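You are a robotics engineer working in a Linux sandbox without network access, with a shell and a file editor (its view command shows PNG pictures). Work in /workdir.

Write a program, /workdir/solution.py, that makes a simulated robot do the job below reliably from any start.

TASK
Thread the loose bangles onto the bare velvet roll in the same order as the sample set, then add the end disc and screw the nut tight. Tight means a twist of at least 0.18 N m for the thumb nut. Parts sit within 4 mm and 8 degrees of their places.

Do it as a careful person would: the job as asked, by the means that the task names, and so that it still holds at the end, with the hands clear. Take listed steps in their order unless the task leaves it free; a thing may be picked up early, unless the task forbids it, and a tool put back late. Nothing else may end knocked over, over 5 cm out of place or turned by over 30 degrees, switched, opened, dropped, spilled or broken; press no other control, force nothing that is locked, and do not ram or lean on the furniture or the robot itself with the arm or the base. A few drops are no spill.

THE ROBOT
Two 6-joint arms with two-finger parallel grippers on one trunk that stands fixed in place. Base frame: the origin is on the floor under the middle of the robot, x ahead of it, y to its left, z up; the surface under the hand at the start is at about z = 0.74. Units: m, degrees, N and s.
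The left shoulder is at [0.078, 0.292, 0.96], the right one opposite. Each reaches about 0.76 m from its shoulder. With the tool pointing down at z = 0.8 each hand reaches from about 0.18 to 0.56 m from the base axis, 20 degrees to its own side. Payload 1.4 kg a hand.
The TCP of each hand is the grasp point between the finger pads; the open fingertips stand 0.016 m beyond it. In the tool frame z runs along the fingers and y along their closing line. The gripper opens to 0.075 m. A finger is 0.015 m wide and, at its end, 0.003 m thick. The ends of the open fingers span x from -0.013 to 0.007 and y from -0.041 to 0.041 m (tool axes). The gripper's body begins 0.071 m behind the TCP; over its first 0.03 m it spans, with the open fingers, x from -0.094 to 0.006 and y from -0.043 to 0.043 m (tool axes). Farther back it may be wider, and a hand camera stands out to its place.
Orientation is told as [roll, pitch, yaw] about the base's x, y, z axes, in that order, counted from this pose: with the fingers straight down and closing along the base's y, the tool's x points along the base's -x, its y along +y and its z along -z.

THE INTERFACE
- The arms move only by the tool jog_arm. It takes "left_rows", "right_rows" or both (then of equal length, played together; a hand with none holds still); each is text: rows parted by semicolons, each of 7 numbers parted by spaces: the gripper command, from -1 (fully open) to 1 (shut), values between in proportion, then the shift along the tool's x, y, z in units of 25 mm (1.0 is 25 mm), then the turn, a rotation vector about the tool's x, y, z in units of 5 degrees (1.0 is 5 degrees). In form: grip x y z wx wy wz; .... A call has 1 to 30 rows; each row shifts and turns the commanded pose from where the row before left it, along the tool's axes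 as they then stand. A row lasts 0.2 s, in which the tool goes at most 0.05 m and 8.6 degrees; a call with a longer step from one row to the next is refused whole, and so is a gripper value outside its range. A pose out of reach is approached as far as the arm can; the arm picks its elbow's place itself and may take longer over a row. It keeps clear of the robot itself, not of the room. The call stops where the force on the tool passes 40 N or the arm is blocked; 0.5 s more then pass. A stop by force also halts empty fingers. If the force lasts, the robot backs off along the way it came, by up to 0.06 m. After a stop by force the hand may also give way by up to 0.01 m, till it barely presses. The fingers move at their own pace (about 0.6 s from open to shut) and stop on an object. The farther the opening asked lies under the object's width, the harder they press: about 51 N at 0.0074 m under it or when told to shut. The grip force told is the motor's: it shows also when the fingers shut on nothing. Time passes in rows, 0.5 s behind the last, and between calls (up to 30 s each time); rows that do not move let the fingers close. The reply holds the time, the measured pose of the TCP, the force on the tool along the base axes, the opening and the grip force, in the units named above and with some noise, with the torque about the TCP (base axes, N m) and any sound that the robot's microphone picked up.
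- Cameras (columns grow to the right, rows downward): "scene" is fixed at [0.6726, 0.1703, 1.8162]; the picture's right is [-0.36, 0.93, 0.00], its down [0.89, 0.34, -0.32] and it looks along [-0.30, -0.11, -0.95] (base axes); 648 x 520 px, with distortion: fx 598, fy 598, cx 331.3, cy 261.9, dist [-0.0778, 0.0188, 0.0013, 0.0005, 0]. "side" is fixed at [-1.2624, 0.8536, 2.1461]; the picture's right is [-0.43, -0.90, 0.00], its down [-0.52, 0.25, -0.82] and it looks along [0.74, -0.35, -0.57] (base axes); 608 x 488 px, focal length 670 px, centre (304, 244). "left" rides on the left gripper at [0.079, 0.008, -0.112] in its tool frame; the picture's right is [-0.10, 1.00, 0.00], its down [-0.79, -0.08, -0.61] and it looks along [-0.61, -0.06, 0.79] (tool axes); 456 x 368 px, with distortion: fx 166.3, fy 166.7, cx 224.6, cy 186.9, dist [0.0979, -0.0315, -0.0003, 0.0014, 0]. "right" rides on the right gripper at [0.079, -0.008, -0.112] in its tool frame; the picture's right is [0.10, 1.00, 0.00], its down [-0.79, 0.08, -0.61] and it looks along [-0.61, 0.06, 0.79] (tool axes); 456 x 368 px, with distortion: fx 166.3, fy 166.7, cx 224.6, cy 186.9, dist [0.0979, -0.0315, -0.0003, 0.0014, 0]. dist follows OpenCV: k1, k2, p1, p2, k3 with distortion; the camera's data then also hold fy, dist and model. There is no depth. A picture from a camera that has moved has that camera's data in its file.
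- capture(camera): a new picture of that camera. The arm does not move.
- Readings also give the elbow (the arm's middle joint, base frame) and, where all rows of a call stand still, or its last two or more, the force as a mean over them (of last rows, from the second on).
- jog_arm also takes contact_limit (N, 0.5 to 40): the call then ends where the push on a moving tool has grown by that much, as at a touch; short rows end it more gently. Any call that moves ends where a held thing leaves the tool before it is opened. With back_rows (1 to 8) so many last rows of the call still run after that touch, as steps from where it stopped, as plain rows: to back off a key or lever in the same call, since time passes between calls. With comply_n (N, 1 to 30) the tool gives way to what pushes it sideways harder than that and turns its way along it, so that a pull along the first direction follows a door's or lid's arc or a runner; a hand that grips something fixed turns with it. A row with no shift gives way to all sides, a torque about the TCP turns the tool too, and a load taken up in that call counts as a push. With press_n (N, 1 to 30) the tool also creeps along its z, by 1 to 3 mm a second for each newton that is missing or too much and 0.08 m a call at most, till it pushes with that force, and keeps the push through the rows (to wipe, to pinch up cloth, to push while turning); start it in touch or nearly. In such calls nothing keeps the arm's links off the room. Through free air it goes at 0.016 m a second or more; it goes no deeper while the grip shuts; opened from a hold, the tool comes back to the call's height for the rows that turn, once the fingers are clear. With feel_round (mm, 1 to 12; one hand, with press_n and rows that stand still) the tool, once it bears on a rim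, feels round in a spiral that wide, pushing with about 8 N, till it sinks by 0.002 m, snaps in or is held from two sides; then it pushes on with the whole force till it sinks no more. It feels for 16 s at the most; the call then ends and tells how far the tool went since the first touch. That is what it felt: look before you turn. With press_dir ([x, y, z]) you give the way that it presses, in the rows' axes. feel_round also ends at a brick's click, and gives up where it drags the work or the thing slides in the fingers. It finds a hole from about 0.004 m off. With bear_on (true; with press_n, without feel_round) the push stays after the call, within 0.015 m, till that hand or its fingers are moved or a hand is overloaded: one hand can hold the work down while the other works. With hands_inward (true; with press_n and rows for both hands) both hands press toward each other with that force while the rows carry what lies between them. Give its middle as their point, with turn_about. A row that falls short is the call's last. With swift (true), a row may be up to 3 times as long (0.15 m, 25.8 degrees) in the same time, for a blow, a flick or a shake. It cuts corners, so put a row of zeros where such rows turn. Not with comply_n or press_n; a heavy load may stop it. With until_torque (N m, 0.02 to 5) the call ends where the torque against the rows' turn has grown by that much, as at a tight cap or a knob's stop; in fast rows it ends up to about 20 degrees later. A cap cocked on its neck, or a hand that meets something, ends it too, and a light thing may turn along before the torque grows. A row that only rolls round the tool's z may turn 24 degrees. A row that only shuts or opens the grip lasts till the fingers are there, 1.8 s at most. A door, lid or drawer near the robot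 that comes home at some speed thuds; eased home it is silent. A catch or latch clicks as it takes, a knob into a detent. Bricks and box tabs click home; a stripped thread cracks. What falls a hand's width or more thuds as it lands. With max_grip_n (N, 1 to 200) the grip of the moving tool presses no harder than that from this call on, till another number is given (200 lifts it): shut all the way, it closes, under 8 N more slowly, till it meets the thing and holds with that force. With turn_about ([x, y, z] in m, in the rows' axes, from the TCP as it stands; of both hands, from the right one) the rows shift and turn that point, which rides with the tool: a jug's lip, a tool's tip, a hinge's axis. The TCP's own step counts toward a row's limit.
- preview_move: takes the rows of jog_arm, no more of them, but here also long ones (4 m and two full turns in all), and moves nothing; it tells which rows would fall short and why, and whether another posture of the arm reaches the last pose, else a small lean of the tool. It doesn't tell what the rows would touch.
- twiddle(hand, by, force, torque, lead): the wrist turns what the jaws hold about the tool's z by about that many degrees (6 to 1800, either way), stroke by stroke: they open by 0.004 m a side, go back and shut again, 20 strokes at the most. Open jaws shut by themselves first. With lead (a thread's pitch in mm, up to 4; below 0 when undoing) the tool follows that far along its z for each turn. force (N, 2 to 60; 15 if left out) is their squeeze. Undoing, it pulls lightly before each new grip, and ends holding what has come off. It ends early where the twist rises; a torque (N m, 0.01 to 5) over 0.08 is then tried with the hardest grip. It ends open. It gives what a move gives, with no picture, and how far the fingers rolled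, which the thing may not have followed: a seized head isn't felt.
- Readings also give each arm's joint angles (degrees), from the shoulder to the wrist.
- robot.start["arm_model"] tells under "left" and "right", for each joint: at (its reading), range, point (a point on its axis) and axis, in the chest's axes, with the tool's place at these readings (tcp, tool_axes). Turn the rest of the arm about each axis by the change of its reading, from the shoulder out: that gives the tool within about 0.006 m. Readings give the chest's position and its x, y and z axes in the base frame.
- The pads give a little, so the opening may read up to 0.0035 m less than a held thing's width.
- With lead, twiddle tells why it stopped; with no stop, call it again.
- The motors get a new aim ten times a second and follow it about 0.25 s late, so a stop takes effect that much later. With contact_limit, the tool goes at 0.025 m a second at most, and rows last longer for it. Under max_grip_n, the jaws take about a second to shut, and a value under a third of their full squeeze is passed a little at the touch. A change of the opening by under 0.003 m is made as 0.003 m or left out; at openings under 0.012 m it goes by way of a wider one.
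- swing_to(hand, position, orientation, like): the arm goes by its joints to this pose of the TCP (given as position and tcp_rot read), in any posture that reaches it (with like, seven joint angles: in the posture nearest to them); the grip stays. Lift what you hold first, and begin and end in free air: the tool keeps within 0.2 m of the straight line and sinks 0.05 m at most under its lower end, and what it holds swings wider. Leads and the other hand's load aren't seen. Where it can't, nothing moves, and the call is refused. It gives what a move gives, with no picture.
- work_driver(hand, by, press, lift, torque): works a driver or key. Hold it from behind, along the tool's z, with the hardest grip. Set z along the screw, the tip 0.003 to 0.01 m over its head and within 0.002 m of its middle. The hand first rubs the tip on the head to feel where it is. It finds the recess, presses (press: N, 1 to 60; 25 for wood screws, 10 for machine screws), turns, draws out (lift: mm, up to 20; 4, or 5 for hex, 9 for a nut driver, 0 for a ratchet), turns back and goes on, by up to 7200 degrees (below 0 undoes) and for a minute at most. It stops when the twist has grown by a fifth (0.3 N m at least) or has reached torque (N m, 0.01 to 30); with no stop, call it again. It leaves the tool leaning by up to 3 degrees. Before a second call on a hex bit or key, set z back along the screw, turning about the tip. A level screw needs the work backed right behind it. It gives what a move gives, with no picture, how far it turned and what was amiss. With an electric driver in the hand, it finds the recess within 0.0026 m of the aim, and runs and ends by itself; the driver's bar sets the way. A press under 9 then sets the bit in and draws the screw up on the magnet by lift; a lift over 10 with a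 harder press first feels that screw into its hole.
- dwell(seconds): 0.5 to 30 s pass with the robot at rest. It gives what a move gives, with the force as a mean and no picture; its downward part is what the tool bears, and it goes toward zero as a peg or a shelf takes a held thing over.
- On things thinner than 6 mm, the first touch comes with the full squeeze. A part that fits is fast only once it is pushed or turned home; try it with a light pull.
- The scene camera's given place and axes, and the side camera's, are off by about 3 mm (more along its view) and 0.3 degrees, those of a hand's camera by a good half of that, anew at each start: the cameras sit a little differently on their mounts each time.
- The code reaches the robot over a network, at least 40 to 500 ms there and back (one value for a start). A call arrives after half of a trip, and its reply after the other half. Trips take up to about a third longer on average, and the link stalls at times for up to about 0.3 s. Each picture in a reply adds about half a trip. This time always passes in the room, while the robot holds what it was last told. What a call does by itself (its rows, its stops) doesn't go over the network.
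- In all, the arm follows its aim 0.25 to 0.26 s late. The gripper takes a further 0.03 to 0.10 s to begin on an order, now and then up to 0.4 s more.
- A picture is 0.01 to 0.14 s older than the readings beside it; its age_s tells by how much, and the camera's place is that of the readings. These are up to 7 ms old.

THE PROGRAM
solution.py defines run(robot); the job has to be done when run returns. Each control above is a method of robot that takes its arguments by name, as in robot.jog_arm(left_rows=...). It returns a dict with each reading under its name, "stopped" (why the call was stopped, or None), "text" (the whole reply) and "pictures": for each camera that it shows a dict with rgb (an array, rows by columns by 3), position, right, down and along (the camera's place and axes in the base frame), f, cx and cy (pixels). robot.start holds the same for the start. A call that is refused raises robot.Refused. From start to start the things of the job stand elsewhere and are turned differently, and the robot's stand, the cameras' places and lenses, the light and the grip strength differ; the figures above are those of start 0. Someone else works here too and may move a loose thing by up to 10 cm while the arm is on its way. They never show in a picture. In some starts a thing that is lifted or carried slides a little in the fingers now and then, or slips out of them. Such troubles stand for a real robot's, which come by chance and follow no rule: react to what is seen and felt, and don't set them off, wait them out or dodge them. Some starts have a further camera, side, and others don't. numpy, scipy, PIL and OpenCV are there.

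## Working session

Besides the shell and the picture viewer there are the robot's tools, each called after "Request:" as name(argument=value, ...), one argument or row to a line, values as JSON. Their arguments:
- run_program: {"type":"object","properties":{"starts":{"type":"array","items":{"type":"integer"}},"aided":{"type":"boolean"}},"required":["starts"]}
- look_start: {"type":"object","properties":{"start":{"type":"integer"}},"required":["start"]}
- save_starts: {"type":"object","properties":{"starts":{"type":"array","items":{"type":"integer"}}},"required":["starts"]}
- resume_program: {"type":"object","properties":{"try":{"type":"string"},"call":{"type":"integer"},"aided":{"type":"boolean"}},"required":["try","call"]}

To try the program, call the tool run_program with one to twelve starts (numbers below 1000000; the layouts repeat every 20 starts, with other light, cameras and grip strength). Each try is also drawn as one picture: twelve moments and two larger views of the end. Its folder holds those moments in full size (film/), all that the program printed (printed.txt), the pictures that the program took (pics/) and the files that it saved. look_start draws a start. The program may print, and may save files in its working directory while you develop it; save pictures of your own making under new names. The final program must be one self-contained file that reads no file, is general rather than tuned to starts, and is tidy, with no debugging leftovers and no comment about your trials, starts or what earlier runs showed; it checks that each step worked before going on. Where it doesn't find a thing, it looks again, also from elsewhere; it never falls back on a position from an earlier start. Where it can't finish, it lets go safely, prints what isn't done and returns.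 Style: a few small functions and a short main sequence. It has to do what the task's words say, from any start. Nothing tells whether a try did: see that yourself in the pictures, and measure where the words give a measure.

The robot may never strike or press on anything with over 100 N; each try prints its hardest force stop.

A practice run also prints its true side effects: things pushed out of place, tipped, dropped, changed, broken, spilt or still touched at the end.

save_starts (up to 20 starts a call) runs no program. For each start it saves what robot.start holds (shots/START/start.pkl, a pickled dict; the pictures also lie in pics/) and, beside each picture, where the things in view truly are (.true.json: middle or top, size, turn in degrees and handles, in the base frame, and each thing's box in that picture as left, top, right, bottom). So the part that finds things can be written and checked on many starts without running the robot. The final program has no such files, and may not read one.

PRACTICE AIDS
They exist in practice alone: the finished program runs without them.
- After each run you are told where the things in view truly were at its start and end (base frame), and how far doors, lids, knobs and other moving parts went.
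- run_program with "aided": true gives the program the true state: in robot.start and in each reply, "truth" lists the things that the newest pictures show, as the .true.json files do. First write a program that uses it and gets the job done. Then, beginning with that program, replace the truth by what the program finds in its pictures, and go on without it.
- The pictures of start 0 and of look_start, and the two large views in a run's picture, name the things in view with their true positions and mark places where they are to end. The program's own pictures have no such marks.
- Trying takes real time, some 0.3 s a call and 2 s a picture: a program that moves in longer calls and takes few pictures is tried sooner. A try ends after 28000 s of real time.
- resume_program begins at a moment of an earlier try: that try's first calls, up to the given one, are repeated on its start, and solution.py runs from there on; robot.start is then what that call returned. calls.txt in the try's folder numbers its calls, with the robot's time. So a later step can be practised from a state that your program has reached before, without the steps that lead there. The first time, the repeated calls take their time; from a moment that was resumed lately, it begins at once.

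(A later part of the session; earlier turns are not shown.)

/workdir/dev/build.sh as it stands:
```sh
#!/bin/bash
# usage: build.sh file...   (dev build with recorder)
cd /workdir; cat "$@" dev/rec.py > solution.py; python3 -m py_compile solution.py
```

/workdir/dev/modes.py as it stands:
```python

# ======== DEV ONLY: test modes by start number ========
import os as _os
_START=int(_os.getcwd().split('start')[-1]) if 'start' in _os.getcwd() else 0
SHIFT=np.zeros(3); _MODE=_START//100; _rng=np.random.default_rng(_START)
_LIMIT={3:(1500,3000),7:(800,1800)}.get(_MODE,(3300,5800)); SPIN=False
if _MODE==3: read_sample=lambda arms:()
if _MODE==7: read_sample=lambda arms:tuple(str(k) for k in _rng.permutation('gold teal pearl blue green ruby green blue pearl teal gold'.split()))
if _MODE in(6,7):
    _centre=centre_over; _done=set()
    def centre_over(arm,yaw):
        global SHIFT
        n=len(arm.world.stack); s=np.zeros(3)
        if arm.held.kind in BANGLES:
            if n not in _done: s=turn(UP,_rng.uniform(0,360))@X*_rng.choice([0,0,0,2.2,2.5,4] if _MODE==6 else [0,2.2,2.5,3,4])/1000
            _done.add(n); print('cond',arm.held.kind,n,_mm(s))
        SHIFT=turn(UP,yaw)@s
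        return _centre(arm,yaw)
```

```bash
cd /workdir && cat src/20_shapes.py src/30_vision.py; cat dev/rec.py
```

```text
# ---------------------------------------------------------------- shapes of the parts

BOARD = 0.751  # height of the board that the work stands on
PLATFORM = np.array([0.16, 0.44, 0.852])  # upper front corner of the robot's platform
BASE_TOP, ROLL_TOP, STUD_TOP = 0.016, 0.161, 0.180  # above the roll's foot
NUT_SET, NUT_HOME = 0.189, 0.182  # the nut's middle when just set on the stud, and when screwed down
HEIGHT = dict(gold=0.010, pearl=0.010, green=0.010, blue=0.012, teal=0.012, ruby=0.024, disc=0.010, nut=0.020)
BANGLES = list(HEIGHT)[:6]


@functools.cache
def circle(count):
    return apply(turn(UP, (np.arange(count) + 0.5) * 360 / count), X)


def frame(axis):
    x = unit(np.cross(Y, axis))
    return np.column_stack([x, np.cross(axis, x), axis])


class Shape:
    """A turned solid, given by the corners (radius, height; mm) of its section, counter-clockwise."""

    def __init__(self, *corners):
        self.corner = np.array(corners) / 1000
        self.edge = np.roll(self.corner, -1, axis=0) - self.corner
        self.normal = unit(self.edge[:, ::-1] * [1, -1])
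        self.section = np.zeros((2400, 600), np.uint8)  # 0.1 mm cells, from 30 mm below the origin
        cv2.fillPoly(self.section, [np.int32((self.corner + [0, 0.03]) * 1e4)], 1)
        self.section = cv2.erode(self.section, np.ones((7, 7)))
        self.squeeze = np.eye(3)

    def squeezed(self, way, share):
        """This solid narrowed to a share of its width along a direction in the room."""
        shape = copy.copy(self)
        shape.squeeze = np.eye(3) + (share - 1) * np.outer(way, way)
        return shape

    def hides(self, points, eye):
        """Which points have this solid between them and the eye, all in the solid's frame."""
        way, (wide, high) = unit(eye - points), self.corner.max(0)
        level = np.hypot(way[:, 0], way[:, 1]) + 1e-6
        nearest = -(points * way)[:, :2].sum(1) / level ** 2
        enter = np.maximum(nearest - wide / level, 0.001)
        leave = np.minimum(nearest + wide / level, (high - points[:, 2]) / np.maximum(way[:, 2], 1e-6))
        ray = points[:, None] + np.linspace(enter, np.maximum(enter, leave), 40, axis=1)[..., None] * way[:, None]
        r, z = np.int32(np.hypot(ray[..., 0], ray[..., 1]) * 1e4), np.int32((ray[..., 2] + 0.03) * 1e4)
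        return self.section[z.clip(0, 2399), r.clip(0, 599)].any(1)

    def facing(self, around, eye):
        """For each face and direction round the axis: does it face the eye?"""
        return self.normal[:, :1] * (around @ eye) + self.normal[:, 1:] * eye[2] > (self.normal * self.corner).sum(1)[:, None]

    def outline(self, eye):
        """Points, tangents (with the solid on their left) and weights of the edges seen from the eye."""
        parts = []
        for i, ((r, z), (dr, dz), (nr, nz)) in enumerate(zip(self.corner, self.edge, self.normal)):
            if r > 0:
                around = circle(int(16 + 900 * r))
                before, after = 1 * self.facing(around, eye)[[i - 1, i]]
                crease = 0.4 * (self.normal[i - 1] @ self.normal[i] < 0.7)
                parts.append((around * r + z * UP, np.cross(UP, around) * (2 * after - 1)[:, None],
                              np.array([0, 1, crease])[before + after]))
            graze = (nr * r + nz * (z - eye[2])) / (nr * np.hypot(*eye[:2]) + 1e-12)
            if r + dr > 0 and abs(graze) < 1:
                count = int(1 + abs(dz) / (0.0015 + 0.1 * r))
                t = ((np.arange(count) + 0.5) / count)[:, None]
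                for side in (1, -1):
                    way = turn(UP, heading(eye) + side * np.degrees(np.arccos(graze))) @ X
                    parts.append((way * (r + dr * t) + UP * (z + dz * t), side * (way * dr + UP * dz) + 0 * t, np.ones(count)))
        points, tangents, weights = (np.concatenate(part) for part in zip(*parts))
        seen = (weights > 0) & ~self.hides(points, eye)
        return points[seen], unit(tangents[seen]), weights[seen]

    def surface(self, eye):
        """Points on the faces seen from the eye."""
        around, middle = circle(32), self.corner + self.edge / 2
        points = middle[:, :1, None] * around + middle[:, 1:, None] * UP
        sight = unit(eye - points)
        square = self.normal[:, :1] * (sight * around).sum(-1) + self.normal[:, 1:] * sight[..., 2]
        points = points[(square * np.linalg.norm(self.edge, axis=1)[:, None] > 0.002) & (middle[:, :1] > 0)]
        return points[~self.hides(points, eye)]


def tube(inner, outer, height):
    return Shape((inner, -height / 2), (outer, -height / 2), (outer, height / 2), (inner, height / 2))


NUT = [(13.5, -9.65), (13.5, 2.9), (12.1, 4.8), (8.7, 7.7), (0, 9.65)]
SHAPES = dict(gold=tube(26.9, 30.6, 8.5), pearl=tube(26.9, 30.5, 8), green=tube(26.8, 30.1, 8.6), blue=tube(27, 30.5, 10.5),
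              teal=tube(27, 30.5, 10.5), ruby=tube(26.5, 29.8, 22), disc=tube(4.5, 28.3, 8.3), nut=Shape((0, -9.65), *NUT))


def poised(kind):
    """The height over the roll's foot at which a part is centred: a bangle round the bevel, the others just over the stud."""
    return ROLL_TOP + HEIGHT[kind] / 2 - 0.0045 if kind in BANGLES else STUD_TOP + HEIGHT[kind] / 2 + 0.004


def stack_top(parts):
    """Where these bangles end on a roll, above its foot."""
    return 0.021 + sum(HEIGHT[kind] for kind in parts if kind in BANGLES)


@functools.cache
def stand(*parts):
    """A roll on its base with these parts on it."""
    top = 1000 * stack_top(parts)
    corners = [(0, 0), (55, 0), (54.7, 16)] + ([(30.4, 16), (30.4, top)] if top > 25 else [(25.8, 16)])
    if top < 145 or "disc" not in parts:
        corners += [(25.8, top)] * (top > 25) + [(25.8, 150)] * (top < 149) + [(17, 161)]
    corners += [(29, 162.5), (29, 171)] * ("disc" in parts)
    if "nut" in parts:
        return Shape(*corners, *((r, z + 1000 * NUT_HOME) for r, z in NUT))
    return Shape(*corners, (3.6, corners[-1][1]), (3.6, 179), (0, 179))


FINGER_SHAPE = Shape((0, -2), (9, -2), (24, 60), (0, 60))  # wraps a finger, from its tip up
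FULL = ("gold",) * 13 + ("disc", "nut")  # any finished set has this outline


# ---------------------------------------------------------------- seeing

def camera_pose(picture):
    axes = np.column_stack([picture["right"], picture["down"], picture["along"]])
    return np.array(picture["position"], float), Rotation.from_matrix(axes).as_matrix()


class View:
    """A hand camera's picture together with where the camera and the tool really were."""

    def __init__(self, picture, arm):
        eye, axes = camera_pose(picture)
        R = axes @ arm.mount[1].T
        self.q = arm.chain.angles(eye - R @ arm.mount[0], R)
        (self.eye, self.axes), self.tool, self.gap = arm.camera(self.q), arm.true(self.q), picture["gap"]
        self.rgb = picture["rgb"].astype(np.float32) + 12
        self.focal = np.array([picture["f"], picture.get("fy", picture["f"])])
        self.middle, self.lens = np.array([picture["cx"], picture["cy"]]), picture.get("dist", np.zeros(5))
        self.arm, self.screens = arm, arm.world.screens()  # (shape, centre, axis) of solids that may stand in the way

    def pixel(self, points):
        local = (points - self.eye) @ self.axes
        x, y = np.moveaxis(local[..., :2] / np.maximum(local[..., 2:], 1e-3), -1, 0)
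        k1, k2, p1, p2, k3 = self.lens
        r2 = np.minimum(x * x + y * y, 3.2)
        grow = 1 + r2 * (k1 + r2 * (k2 + r2 * k3))
        bent = [x * grow + 2 * p1 * x * y + p2 * (r2 + 2 * x * x), y * grow + p1 * (r2 + 2 * y * y) + 2 * p2 * x * y]
        return np.stack(bent, -1) * self.focal + self.middle

    def read(self, pixels):
        grid = pixels.reshape(-1, pixels.shape[-2], 2).astype(np.float32)
        values = cv2.remap(self.rgb, grid, None, cv2.INTER_CUBIC, borderMode=cv2.BORDER_REPLICATE)
        return np.maximum(values, 8).reshape(*pixels.shape[:-1], 3)

    def colours(self, points):
        """Logarithms of red, green and blue at points in the room."""
        return np.log(self.read(self.pixel(points)))

    def framed(self, points):
        """Which points lie inside the picture and not behind the gripper or the platform."""
        pixels = self.pixel(points)
        inside = ((pixels > 2) & (pixels < np.array(self.rgb.shape[1::-1]) - 3)).all(-1)
        eye, ray = (self.eye - self.tool[0]) @ self.tool[1], (points - self.eye) @ self.tool[1]
        with np.errstate(all="ignore"):
            _, y, z = np.moveaxis(eye + ray * (0.007 - eye[0]) / ray[..., :1], -1, 0)
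        beside = abs(y) - self.gap / 2
        finger = (z < 0.022) & (beside > -0.002 - 0.3 * (0.016 - z).clip(0)) & (beside < 0.006 + 0.5 * (0.016 - z))
        finger &= abs(eye[1] + ray[..., 1]) > self.gap / 2 + 0.003
        over = points + (self.eye - points) * ((PLATFORM[2] - points[..., 2:]) / (self.eye[2] - points[..., 2:])).clip(0, 1)
        return inside & (abs(over[..., :2]) > PLATFORM[:2] + 0.004).any(-1) & ~((ray[..., 0] < 0) & (finger | (z < -0.04)))

    def shows(self, points):
        seen = self.framed(points)
        for shape, centre, axis in self.screens:
            seen &= ~shape.hides((points - centre) @ frame(axis), (self.eye - centre) @ frame(axis))
        return seen


def edges(view, shape, centre, axis):
    """A shape's edges that the picture can show, counted from its centre, and their share of all its edges."""
    R = shape.squeeze @ frame(axis)
    points, tangents, weights = shape.outline(np.linalg.solve(R, view.eye - centre))
    seen = view.shows(centre + points @ R.T)
    return points[seen] @ R.T, tangents[seen] @ R.T, weights[seen], weights[seen].sum() / weights.sum()


def tints(view, shape, centre, axis):
    """Colours found on a shape's faces, darkest first."""
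    R = shape.squeeze @ frame(axis)
    points = centre + shape.surface(np.linalg.solve(R, view.eye - centre)) @ R.T
    seen = view.shows(points)
    colours = view.colours(points[seen] if seen.any() else centre[None])
    return colours[np.argsort(colours.sum(1))]


def edge_strength(view, points, tangents, weights, reach, own):
    """Contrast across edges, for every half pixel up to `reach` beside them.

    Given the thing's `own` colour, its contours count only where they lead from the background to that colour.
    """
    pixels = view.pixel(points)
    along = unit(view.pixel(points + 1e-4 * tangents) - pixels)
    across, offsets = along[:, ::-1] * [1, -1], np.arange(-reach - 0.5, reach + 0.6, 0.5)
    line = pixels[:, None] + offsets[:, None] * across[:, None]
    profile = sum(view.read(line + shift * along[:, None]) for shift in (-1, 0, 1)) / 3
    level = profile.mean(1, keepdims=True) / 2 + profile.mean((1, 2), keepdims=True) / 2
    change = (profile[:, 2:] - profile[:, :-2]) / level
    strength = np.linalg.norm(change, axis=-1)
    if own is not None:
        strength *= ((change * (np.exp(own) - profile[:, :2].mean(1, keepdims=True))).sum(-1) > 0) | (weights < 1)[:, None]
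    return pixels, across, offsets[1:-1], strength


def fit(view, shape, centre, axis=UP, slack=0.02, sway=10.0, rise=None, widths=(2, 1.5, 1, 0.7), plain=True):
    """Slide a shape onto its edges in the picture; returns centre, axis and how well they show (0 to 1).

    `slack` and `rise` (m) and `sway` (degrees) tell how far off the first guess may be; `plain` things have one colour.
    """
    trust = np.diag(np.array([slack, slack, rise or slack, np.radians(sway), np.radians(sway)]) ** -2.0)
    start, R0, moved = centre, frame(axis), np.zeros(5)
    for width in widths:
        local, tangents, weights, share = edges(view, shape, centre, axis)
        if share < 0.2:
            return centre, axis, 0.0
        R, own = np.eye(3), np.median(tints(view, shape, centre, axis), axis=0) if plain else None
        for _ in range(3):
            points = centre + local @ R.T
            pixels, across, offsets, strength = edge_strength(view, points, tangents @ R.T, weights, np.ceil(3 * width), own)
            vote = (strength + 0.01) ** 3 * np.exp(-(offsets / width) ** 2 / 2)
            off = vote @ offsets / vote.sum(1)
            weight = weights * np.minimum(4 * strength[:, abs(offsets) <= width].max(1), 1) / (1 + (off / width) ** 2)
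            ways = [X, Y, UP, np.cross(R0[:, 0], points - centre), np.cross(R0[:, 1], points - centre)]
            J = np.column_stack([((view.pixel(points + 1e-4 * way) - pixels) * across).sum(1) * 1e4 for way in ways])
            moved += np.linalg.solve(J.T * weight @ J + trust, J.T * weight @ off - trust @ moved)
            centre, tip = start + moved[:3], turn(R0[:, :2] @ np.degrees(moved[3:]))
            R, axis = turn(np.cross(axis, tip @ R0[:, 2]), 180 / np.pi) @ R, tip @ R0[:, 2]
    _, _, offsets, strength = edge_strength(view, centre + local @ R.T, tangents @ R.T, weights, 2.5, own)
    sharp = (strength[:, abs(offsets) < 0.6].max(1) - 0.02).clip(0) / (strength.max(1) + 0.02)
    return centre, axis, (sharp ** 2) @ weights / weights.sum() * min(1, 0.3 + share)


def seek(view, shape, centre, axis):
    """The place near here at which a shape's contours all lead to the same colour; shadows and highlights count little."""
    local, tangents, weights, _ = edges(view, shape, centre, axis)
    points, tangents = centre + local[weights == 1][::2], tangents[weights == 1][::2]
    if len(points) < 5:
        return centre
    shifts = np.array(list(itertools.product(np.arange(-0.01, 0.0101, 0.001), repeat=2))) @ frame(unit(view.eye - centre)).T[:2]
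    pixels = view.pixel(points + shifts[:, None])
    across = unit(view.pixel(points + 1e-4 * tangents) - view.pixel(points))[:, ::-1] * [1.2, -1.2]
    steps = np.log(view.read(pixels + across) / view.read(pixels - across)) @ (np.eye(3) - 0.25)
    steps /= np.linalg.norm(steps, axis=-1, keepdims=True) + 0.2
    return centre + shifts[np.linalg.norm(steps.mean(1), axis=-1).argmax()]


def fit_near(view, shape, centre, axis, sway, slack=0.005, plain=True):
    """Fit a part that may be up to a centimetre from here."""
    starts = (centre, (2, 1.5, 1, 0.7)), (seek(view, shape, centre, axis), (1.5, 1, 0.7))
    return max((fit(view, shape, start, axis, slack, sway, widths=widths, plain=plain) for start, widths in starts), key=lambda found: found[2])


def round_things(view, height, on, off, cell=0.003):
    """Places on a level plane where a circle of radius `on` differs all round from the radii `off`."""
    grid = np.stack(np.meshgrid(np.arange(0.1, 0.78, cell), np.arange(-0.66, 0.66, cell), [height], indexing="ij"), -1)[:, :, 0]
    top = cv2.GaussianBlur(view.colours(grid), (0, 0), 0.6)
    seen = view.framed(grid) & (unit(view.eye - grid)[..., 2] > 0.5)

    def shifted(by):
        return cv2.warpAffine(top, np.array([[1, 0, -by[1] / cell], [0, 1, -by[0] / cell]]), top.shape[1::-1])

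    contrast = []
    for way in circle(16):
        here = shifted(way * on)
        steps = np.array([here - shifted(way * r) for r in off])
        contrast.append(steps.min(0).clip(0) + steps.max(0).clip(None, 0))
    contrast = np.array(contrast)
    score = np.sort((contrast * unit(contrast.mean(0))).sum(-1), axis=0)[3:9].mean(0)
    score *= ndimage.uniform_filter(seen * 1.0, int(2 * on / cell) + 3) > 0.85
    peaks = (score == ndimage.maximum_filter(score, 11)) & (score > 0.04)
    return grid[peaks][np.argsort(-score[peaks])]


Sight = namedtuple("Sight", "kind centre axis quality")
HUES = dict(blue=108, teal=173, green=228, gold=281)  # directions from grey, by (red, blue) against green
PATTERNS = dict(green=(0.028, (0.016, 0.041)), ruby=(0.028, (0.05,)), disc=(0.019, (0.041,)), nut=(0.006, (0.024,)))


def hue(colour):
    return colour[..., [0, 2]] - colour[..., 1:2] - [0.09, -0.16]


def is_velvet(colour):
    red, blue = np.moveaxis(hue(colour), -1, 0)
    return (red > 0.05) & (blue > 0.15 - 0.2 * red) & (blue < 0.5)


def tinge(colour, ground, blur):
    """How strongly a colour tends to one of the plain hues, and to which; `blur` is how much of the ground may be mixed in."""
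    shade = hue(colour) - hue(ground) * min(blur, np.exp((colour - ground).mean()))
    return max((shade @ (turn(UP, way) @ X)[:2], name) for name, way in HUES.items())


def named(view, kind, centre, axis):
    """What a thing with the outline of `kind` is, by its colour; None if it is none of the parts."""
    colours, far = tints(view, SHAPES[kind], centre, axis), np.linalg.norm(view.eye - centre)
    dark, light = np.median(colours[:len(colours) // 2 + 1], axis=0), np.median(colours[len(colours) // 2:], axis=0)
    ground = np.median(view.colours(centre + circle(16) * (0.025 if kind == "nut" else 0.045)), axis=0)
    if kind == "nut":
        strength, nearest = tinge(dark, ground, 0)
        return kind if strength > 0.25 and nearest == "gold" else None
    inside = np.median(view.colours(centre + circle(12) @ frame(axis).T * 0.01), axis=0)
    solid = np.linalg.norm(inside - light) < 0.5 * np.linalg.norm(inside - ground)
    brown = min(hue(light)[0], hue(dark)[0]) > 0.04 and -0.3 < hue(light)[1] < 0.12 and (light - ground).mean() < -0.1
    if solid and brown:
        return "disc"
    for colour, faint in ((dark, max(0.15, 0.055 / far)), (light, 0.42)):
        strength, nearest = tinge(colour, ground, 0.7 * (kind in BANGLES))
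        if strength > faint + 0.1 * (nearest == "blue") and (dark - ground).mean() < -0.2:
            return nearest
    stones = far > 0.22 or kind != "ruby" or (hue(colours) > [0.5, -0.15]).all(1).any()
    return "pearl" if (light - ground).mean() > -0.1 else "ruby" if (dark - ground).mean() < -0.5 and stones else None


def recognise(view, kind, centre, axis=UP, sway=12, fitter=fit):
    """Fit a part from about here; if its colour tells of another kind, fit that one."""
    on_edge = axis[2] < 0.1
    for _ in range(2):
        fits = [fitter(view, SHAPES[kind], centre, axis, slack=0.02, sway=min(sway, 1) if kind == "nut" else sway, plain=plain)
                for plain in {True, kind != "pearl"}]
        centre, axis, quality = max(fits, key=lambda found: found[2])
        likely = quality and abs(centre[2] - BOARD) < 0.05 and (on_edge or axis[2] > 0.8 and unit(view.eye - centre) @ axis > 0.35)
        name = named(view, kind, centre, axis) if likely else None
        if name in (kind, None):
            break
        kind = name
    return Sight(kind, centre, axis, quality * (name == kind))


def recognise_tilted(view, kind, centre, fitter=fit):
    """The best fit of a part that may lie flat or aslant; from straight above, its shadow can make it look aslant."""
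    flat = recognise(view, kind, centre, UP, 0.3, fitter)
    margin = np.interp(angle(unit(view.eye - centre), UP), [25, 40], [0.14, 0.05])
    tilted = [recognise(view, kind, centre, axis, 12, fitter) for axis in [UP, *unit(UP + 0.3 * circle(5))] if kind != "nut"]
    return max([flat, *tilted], key=lambda sight: sight.quality + margin * (sight is flat))


def recognise_close(view, kind, centre):
    """The best fit of a part from close by; if its middle is high over the board, it may stand on its edge."""
    sight = recognise_tilted(view, kind, centre, fit_near)
    if kind != "nut" and max(centre[2], sight.centre[2]) > BOARD + 0.019:
        upright = max((recognise(view, kind, centre, way, 8, fit_near) for way in circle(16) if way[0] > 0), key=lambda sight: sight.quality)
        return upright if upright.quality > max(0.5, sight.quality - 0.1) else sight
    return sight


def loose_parts(view, patterns=tuple(PATTERNS), known=()):
    """All parts that show well in a picture; `known` ones, which were expected there, need show less well."""
    def worth(sight):
        return sight.quality + 0.15 * any(sight is other for other in known)

    sights = list(known)
    for kind in patterns:
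        for guess in round_things(view, BOARD + HEIGHT[kind] / 2 - 0.002, *PATTERNS[kind])[:12]:
            if view.shows(guess + circle(8) * 0.02).mean() > 0.6 and all(apart(guess, s.centre) > 0.04 or worth(s) < 0.7 for s in sights):
                sights.append(recognise_tilted(view, kind, guess) if kind == "ruby" else recognise(view, kind, guess, fitter=fit_near if kind == "nut" else fit))
    found = []
    for sight in sorted(sights, key=worth, reverse=True):
        if worth(sight) > 0.52 and all(apart(sight.centre, s.centre) > 0.035 for s in found):
            found.append(sight)
    return found


def velvet_share(view, roll, low, high):
    """How much of a stand's front shows bare velvet between two heights; what is hidden counts half."""
    heights = np.arange(low, high, 0.001)[:, None, None]
    ways = apply(turn(UP, heading(view.eye - roll.centre) + np.linspace(-40, 40, 17)), X)
    points = (roll.centre + heights * roll.axis + np.interp(heights, [0.15, ROLL_TOP], [0.0258, 0.017]) * ways).reshape(-1, 3)
    return np.where(view.shows(points), is_velvet(view.colours(points)), 0.5).mean()


def fit_stand(view, kind, foot, parts=(), sway=4):
    """Fit the roll (carrying `parts`) or the sample set from about here."""
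    shape = stand(*(parts if kind == "roll" else FULL))
    return Sight(kind, *fit(view, shape, foot, sway=sway, widths=(3, 2, 1.5, 1, 0.7), plain=False))


def recognise_stand(view, kind, foot):
    """Fit a stand that is not on the map yet; only the roll shows velvet."""
    sight = fit_stand(view, kind, foot)
    velvet = velvet_share(view, sight, 0.07, 0.15)
    return sight._replace(quality=sight.quality * (velvet > 0.6 if kind == "roll" else velvet < 0.35))


def stand_guesses(view):
    """Where a round base shows, or a nut or stud on top of a stand."""
    bases, tops = round_things(view, BOARD + 0.012, 0.046, (0.066,)), round_things(view, BOARD + 0.168, 0.02, (0.04,))
    return np.vstack([bases[:4], tops[:3]]) * [1, 1, 0] + BOARD * UP


def rests(kind, stack):
    """The ways in which a part may rest at the roll's top: tilt, height, and the offset toward which it leans."""
    ways = dict(disc=[(0, 0.167, 0)], nut=[(0, NUT_HOME, 0), (0, NUT_SET, 0), (26, 0.187, 0.009)]).get(kind) or [
        (tilt, height + HEIGHT[kind] * 0.4, off) for tilt, height, off in ((17, 0.142, 0.001), (32, 0.143, 0.004), (43, 0.146, 0.009))]
    if kind in BANGLES and stack_top(stack) > 0.125:
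        ways.append((0, stack_top(stack) + HEIGHT[kind] / 2 - 0.001, 0))
    return [(tilt, height, off, way) for tilt, height, off in ways for way in circle(12 if tilt else 1)]


def on_top(looks, kind):
    """The part at the roll's top, as it best fits all these looks at the roll."""
    sights = []
    for tilt, height, off, way in rests(kind, looks[0][0].arm.world.stack):
        qualities = []
        for view, roll in looks:
            view.screens = [(stand(), roll.centre, roll.axis)] * (kind in BANGLES)
            guess = roll.centre + height * roll.axis + off * way, turn(np.cross(roll.axis, way), tilt) @ roll.axis
            centre, axis, quality = fit(view, SHAPES[kind], *guess, slack=0.002 if tilt else 0.001, sway=6 if tilt and kind != "nut" else 2,
                                        rise=0.002 if tilt else 0.004, widths=(2, 1.2, 0.7))
            if kind in BANGLES:
                as_guessed = angle(axis, roll.axis) > 9 if tilt else 1.1 * (abs(centre - guess[0])[2] < 0.004)
                quality *= as_guessed * (1 - is_velvet(tints(view, SHAPES[kind], centre, axis)).mean())
            qualities.append(quality)
        sights.append(Sight(kind, centre, axis, np.mean(qualities)))
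    return max(sights, key=lambda sight: sight.quality)


BANDS = dict(gold=(0.17, -0.63, -0.22), teal=(-0.7, 0.07, -0.5), pearl=(-0.07, 0.02, 0.25), blue=(-0.28, 0.72, -0.5),
             green=(-0.6, -0.59, -0.48), ruby=(0.21, -0.11, -0.17), velvet=(0.31, 0.19, -0.2), base=(0.13, -0.05, -0.07))


def band_costs(view, sight):
    """For each millimetre up a stand's front, how far its hue and lightness are from each kind's; summed from the bottom."""
    foot, axis = sight.centre, sight.axis
    ways = apply(turn(UP, heading(view.eye - foot) + np.linspace(-40, 40, 31)), X)
    colours = view.colours(foot + np.arange(0.0105, 0.159, 0.001)[:, None, None] * axis + 0.03 * ways).mean(1)
    wood = view.colours(foot + BASE_TOP * axis + 0.041 * ways).mean()
    rows = np.column_stack([hue(colours), 0.6 * (colours.mean(1) - wood)])
    return {kind: np.append(0, np.linalg.norm(rows - band, axis=1).clip(0, 0.7).cumsum()) for kind, band in BANDS.items()}


def read_stack(view, sight):
    """The bangles on a stand, bottom first: the run of known heights that best explains its bands of colour."""
    cost = band_costs(view, sight)
    best, top = {row: (cost["base"][row], ()) for row in range(14)}, len(cost["base"]) - 1
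    for row in range(top):
        for kind in BANGLES if row in best else ():
            for end in round(HEIGHT[kind] * 1000) + row + np.arange(-1, 3):
                if end <= top:
                    option = best[row][0] + cost[kind][end] - cost[kind][row] + 0.5, best[row][1] + (kind,)
                    best[end] = min(best.get(end, option), option)
    return min((value + cost["velvet"][-1] - cost["velvet"][row], kinds) for row, (value, kinds) in best.items())[1]


def stack_gain(view, roll, stack, kind):
    """How much better one more bangle on the stack explains the roll's bands of colour; below zero if it is not there."""
    cost = band_costs(view, roll)

    def misfit(kinds):
        ends = np.cumsum([0] + [round(HEIGHT[name] * 1000) for name in kinds] + [200])[:, None] + np.arange(8, 19)
        ends = ends.clip(0, len(cost["base"]) - 1)
        spans = zip([*kinds, "velvet"], ends, ends[1:])
        return (cost["base"][ends[0]] + sum(cost[name][end] - cost[name][start] for name, start, end in spans)).min()

    return (misfit(stack) - misfit(stack + (kind,))) / (HEIGHT[kind] * 1000)


# ======== DEV ONLY: recording wrapper ========
import pickle as _pickle, builtins as _b, traceback as _tb, time as _time
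np.set_printoptions(precision=4,suppress=True,linewidth=220)
_LIMIT=globals().get('_LIMIT',(3600,5400)); _W0=_time.time()
_OUT=open('out.txt','w'); _LOG=[]; _N=[0,0.]
def print(*a,**k): _b.print('[%d|%d|%.0f]'%(_N[0],len(_LOG),_N[1]),*a,file=_OUT,flush=True)
class _Rec:
    def __init__(s,robot): s._r=robot; s.start=robot.start; s.Refused=robot.Refused; s.last=dict(robot.start); s.truth=robot.start.get('truth')
    def __getattr__(s,name):
        f=getattr(s._r,name)
        def call(**k):
            try: return call2(**k)
            except s.Refused as e: print('REFUSED',name,str(e)[:200]); raise
        def call2(**k):
            r=f(**k); _N[0]+=1
            if name=='swing_to':
                h=k['hand']; d=np.subtract(r[h+'_position'],s.last[h+'_position'])*1000; w=np.subtract(r[h+'_tcp_rot'],s.last[h+'_tcp_rot'])
                if abs(d).max()>3 or abs(w).max()>2 or _N[0]<20: print('RENEW',h,d.round(0),w.round(1),'%.1f s'%(r['time_s']-_N[1]),r['stopped'])
            if r.get('stopped') and 'left the tool' in r['stopped']: print('LEFT',list(k)[0],r['stopped'][:200])
            if r.get('truth') is not None: s.truth=r['truth']
            if name=='capture':
                _LOG.append(dict(call=_N[0],side=k['camera'],pic=r['pictures'][k['camera']],truth=r.get('truth'),read={a:b for a,b in s.last.items() if a.startswith(('left','right'))},note={}))
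            else: s.last=r; _N[1]=r.get('time_s',0)
            if r.get('stopped') and 'left the tool' not in r['stopped']:
                h='left' if 'left hand' in r['stopped'] else 'right'
                print('STOPPED',r['stopped'][:100],r[h+'_position'],r[h+'_tcp_rot'],r[h+'_force'],[f.name for f in _tb.extract_stack()[-7:-1]])
            for l in r.get('text','').split('\n') if name!='capture' else []:
                if l and not l.startswith(('time_s','left_','right_','chest ','stopped','truth','left joints allow','right joints allow','stops so far','head pan')): print('TEXT',l[:250])
            if _N[1]>_LIMIT[0] or _time.time()-_W0>_LIMIT[1]: raise RuntimeError('dev limit')
            return r
        return call
_run=run
def run(robot):
    global _AIDED; _AIDED=robot.start.get('truth') is not None
    rec=_Rec(robot); t0=_time.process_time(); w0=_time.time()
    try: _run(rec)
    except Exception: print(_tb.format_exc())
    finally:
        print('cpu %.0f wall %.0f'%(_time.process_time()-t0,_time.time()-w0)); _pickle.dump(dict(log=_LOG,start=robot.start,extra=globals().get('_EXTRA')),open('log.pkl','wb'))
```

```bash
cd /workdir && cp -r src src_033 && bash dev/build.sh src/*.py dev/dbg.py dev/modes.py && python3 -c "import solution" && rm -f out.txt && echo ok
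```

```text
ok
```

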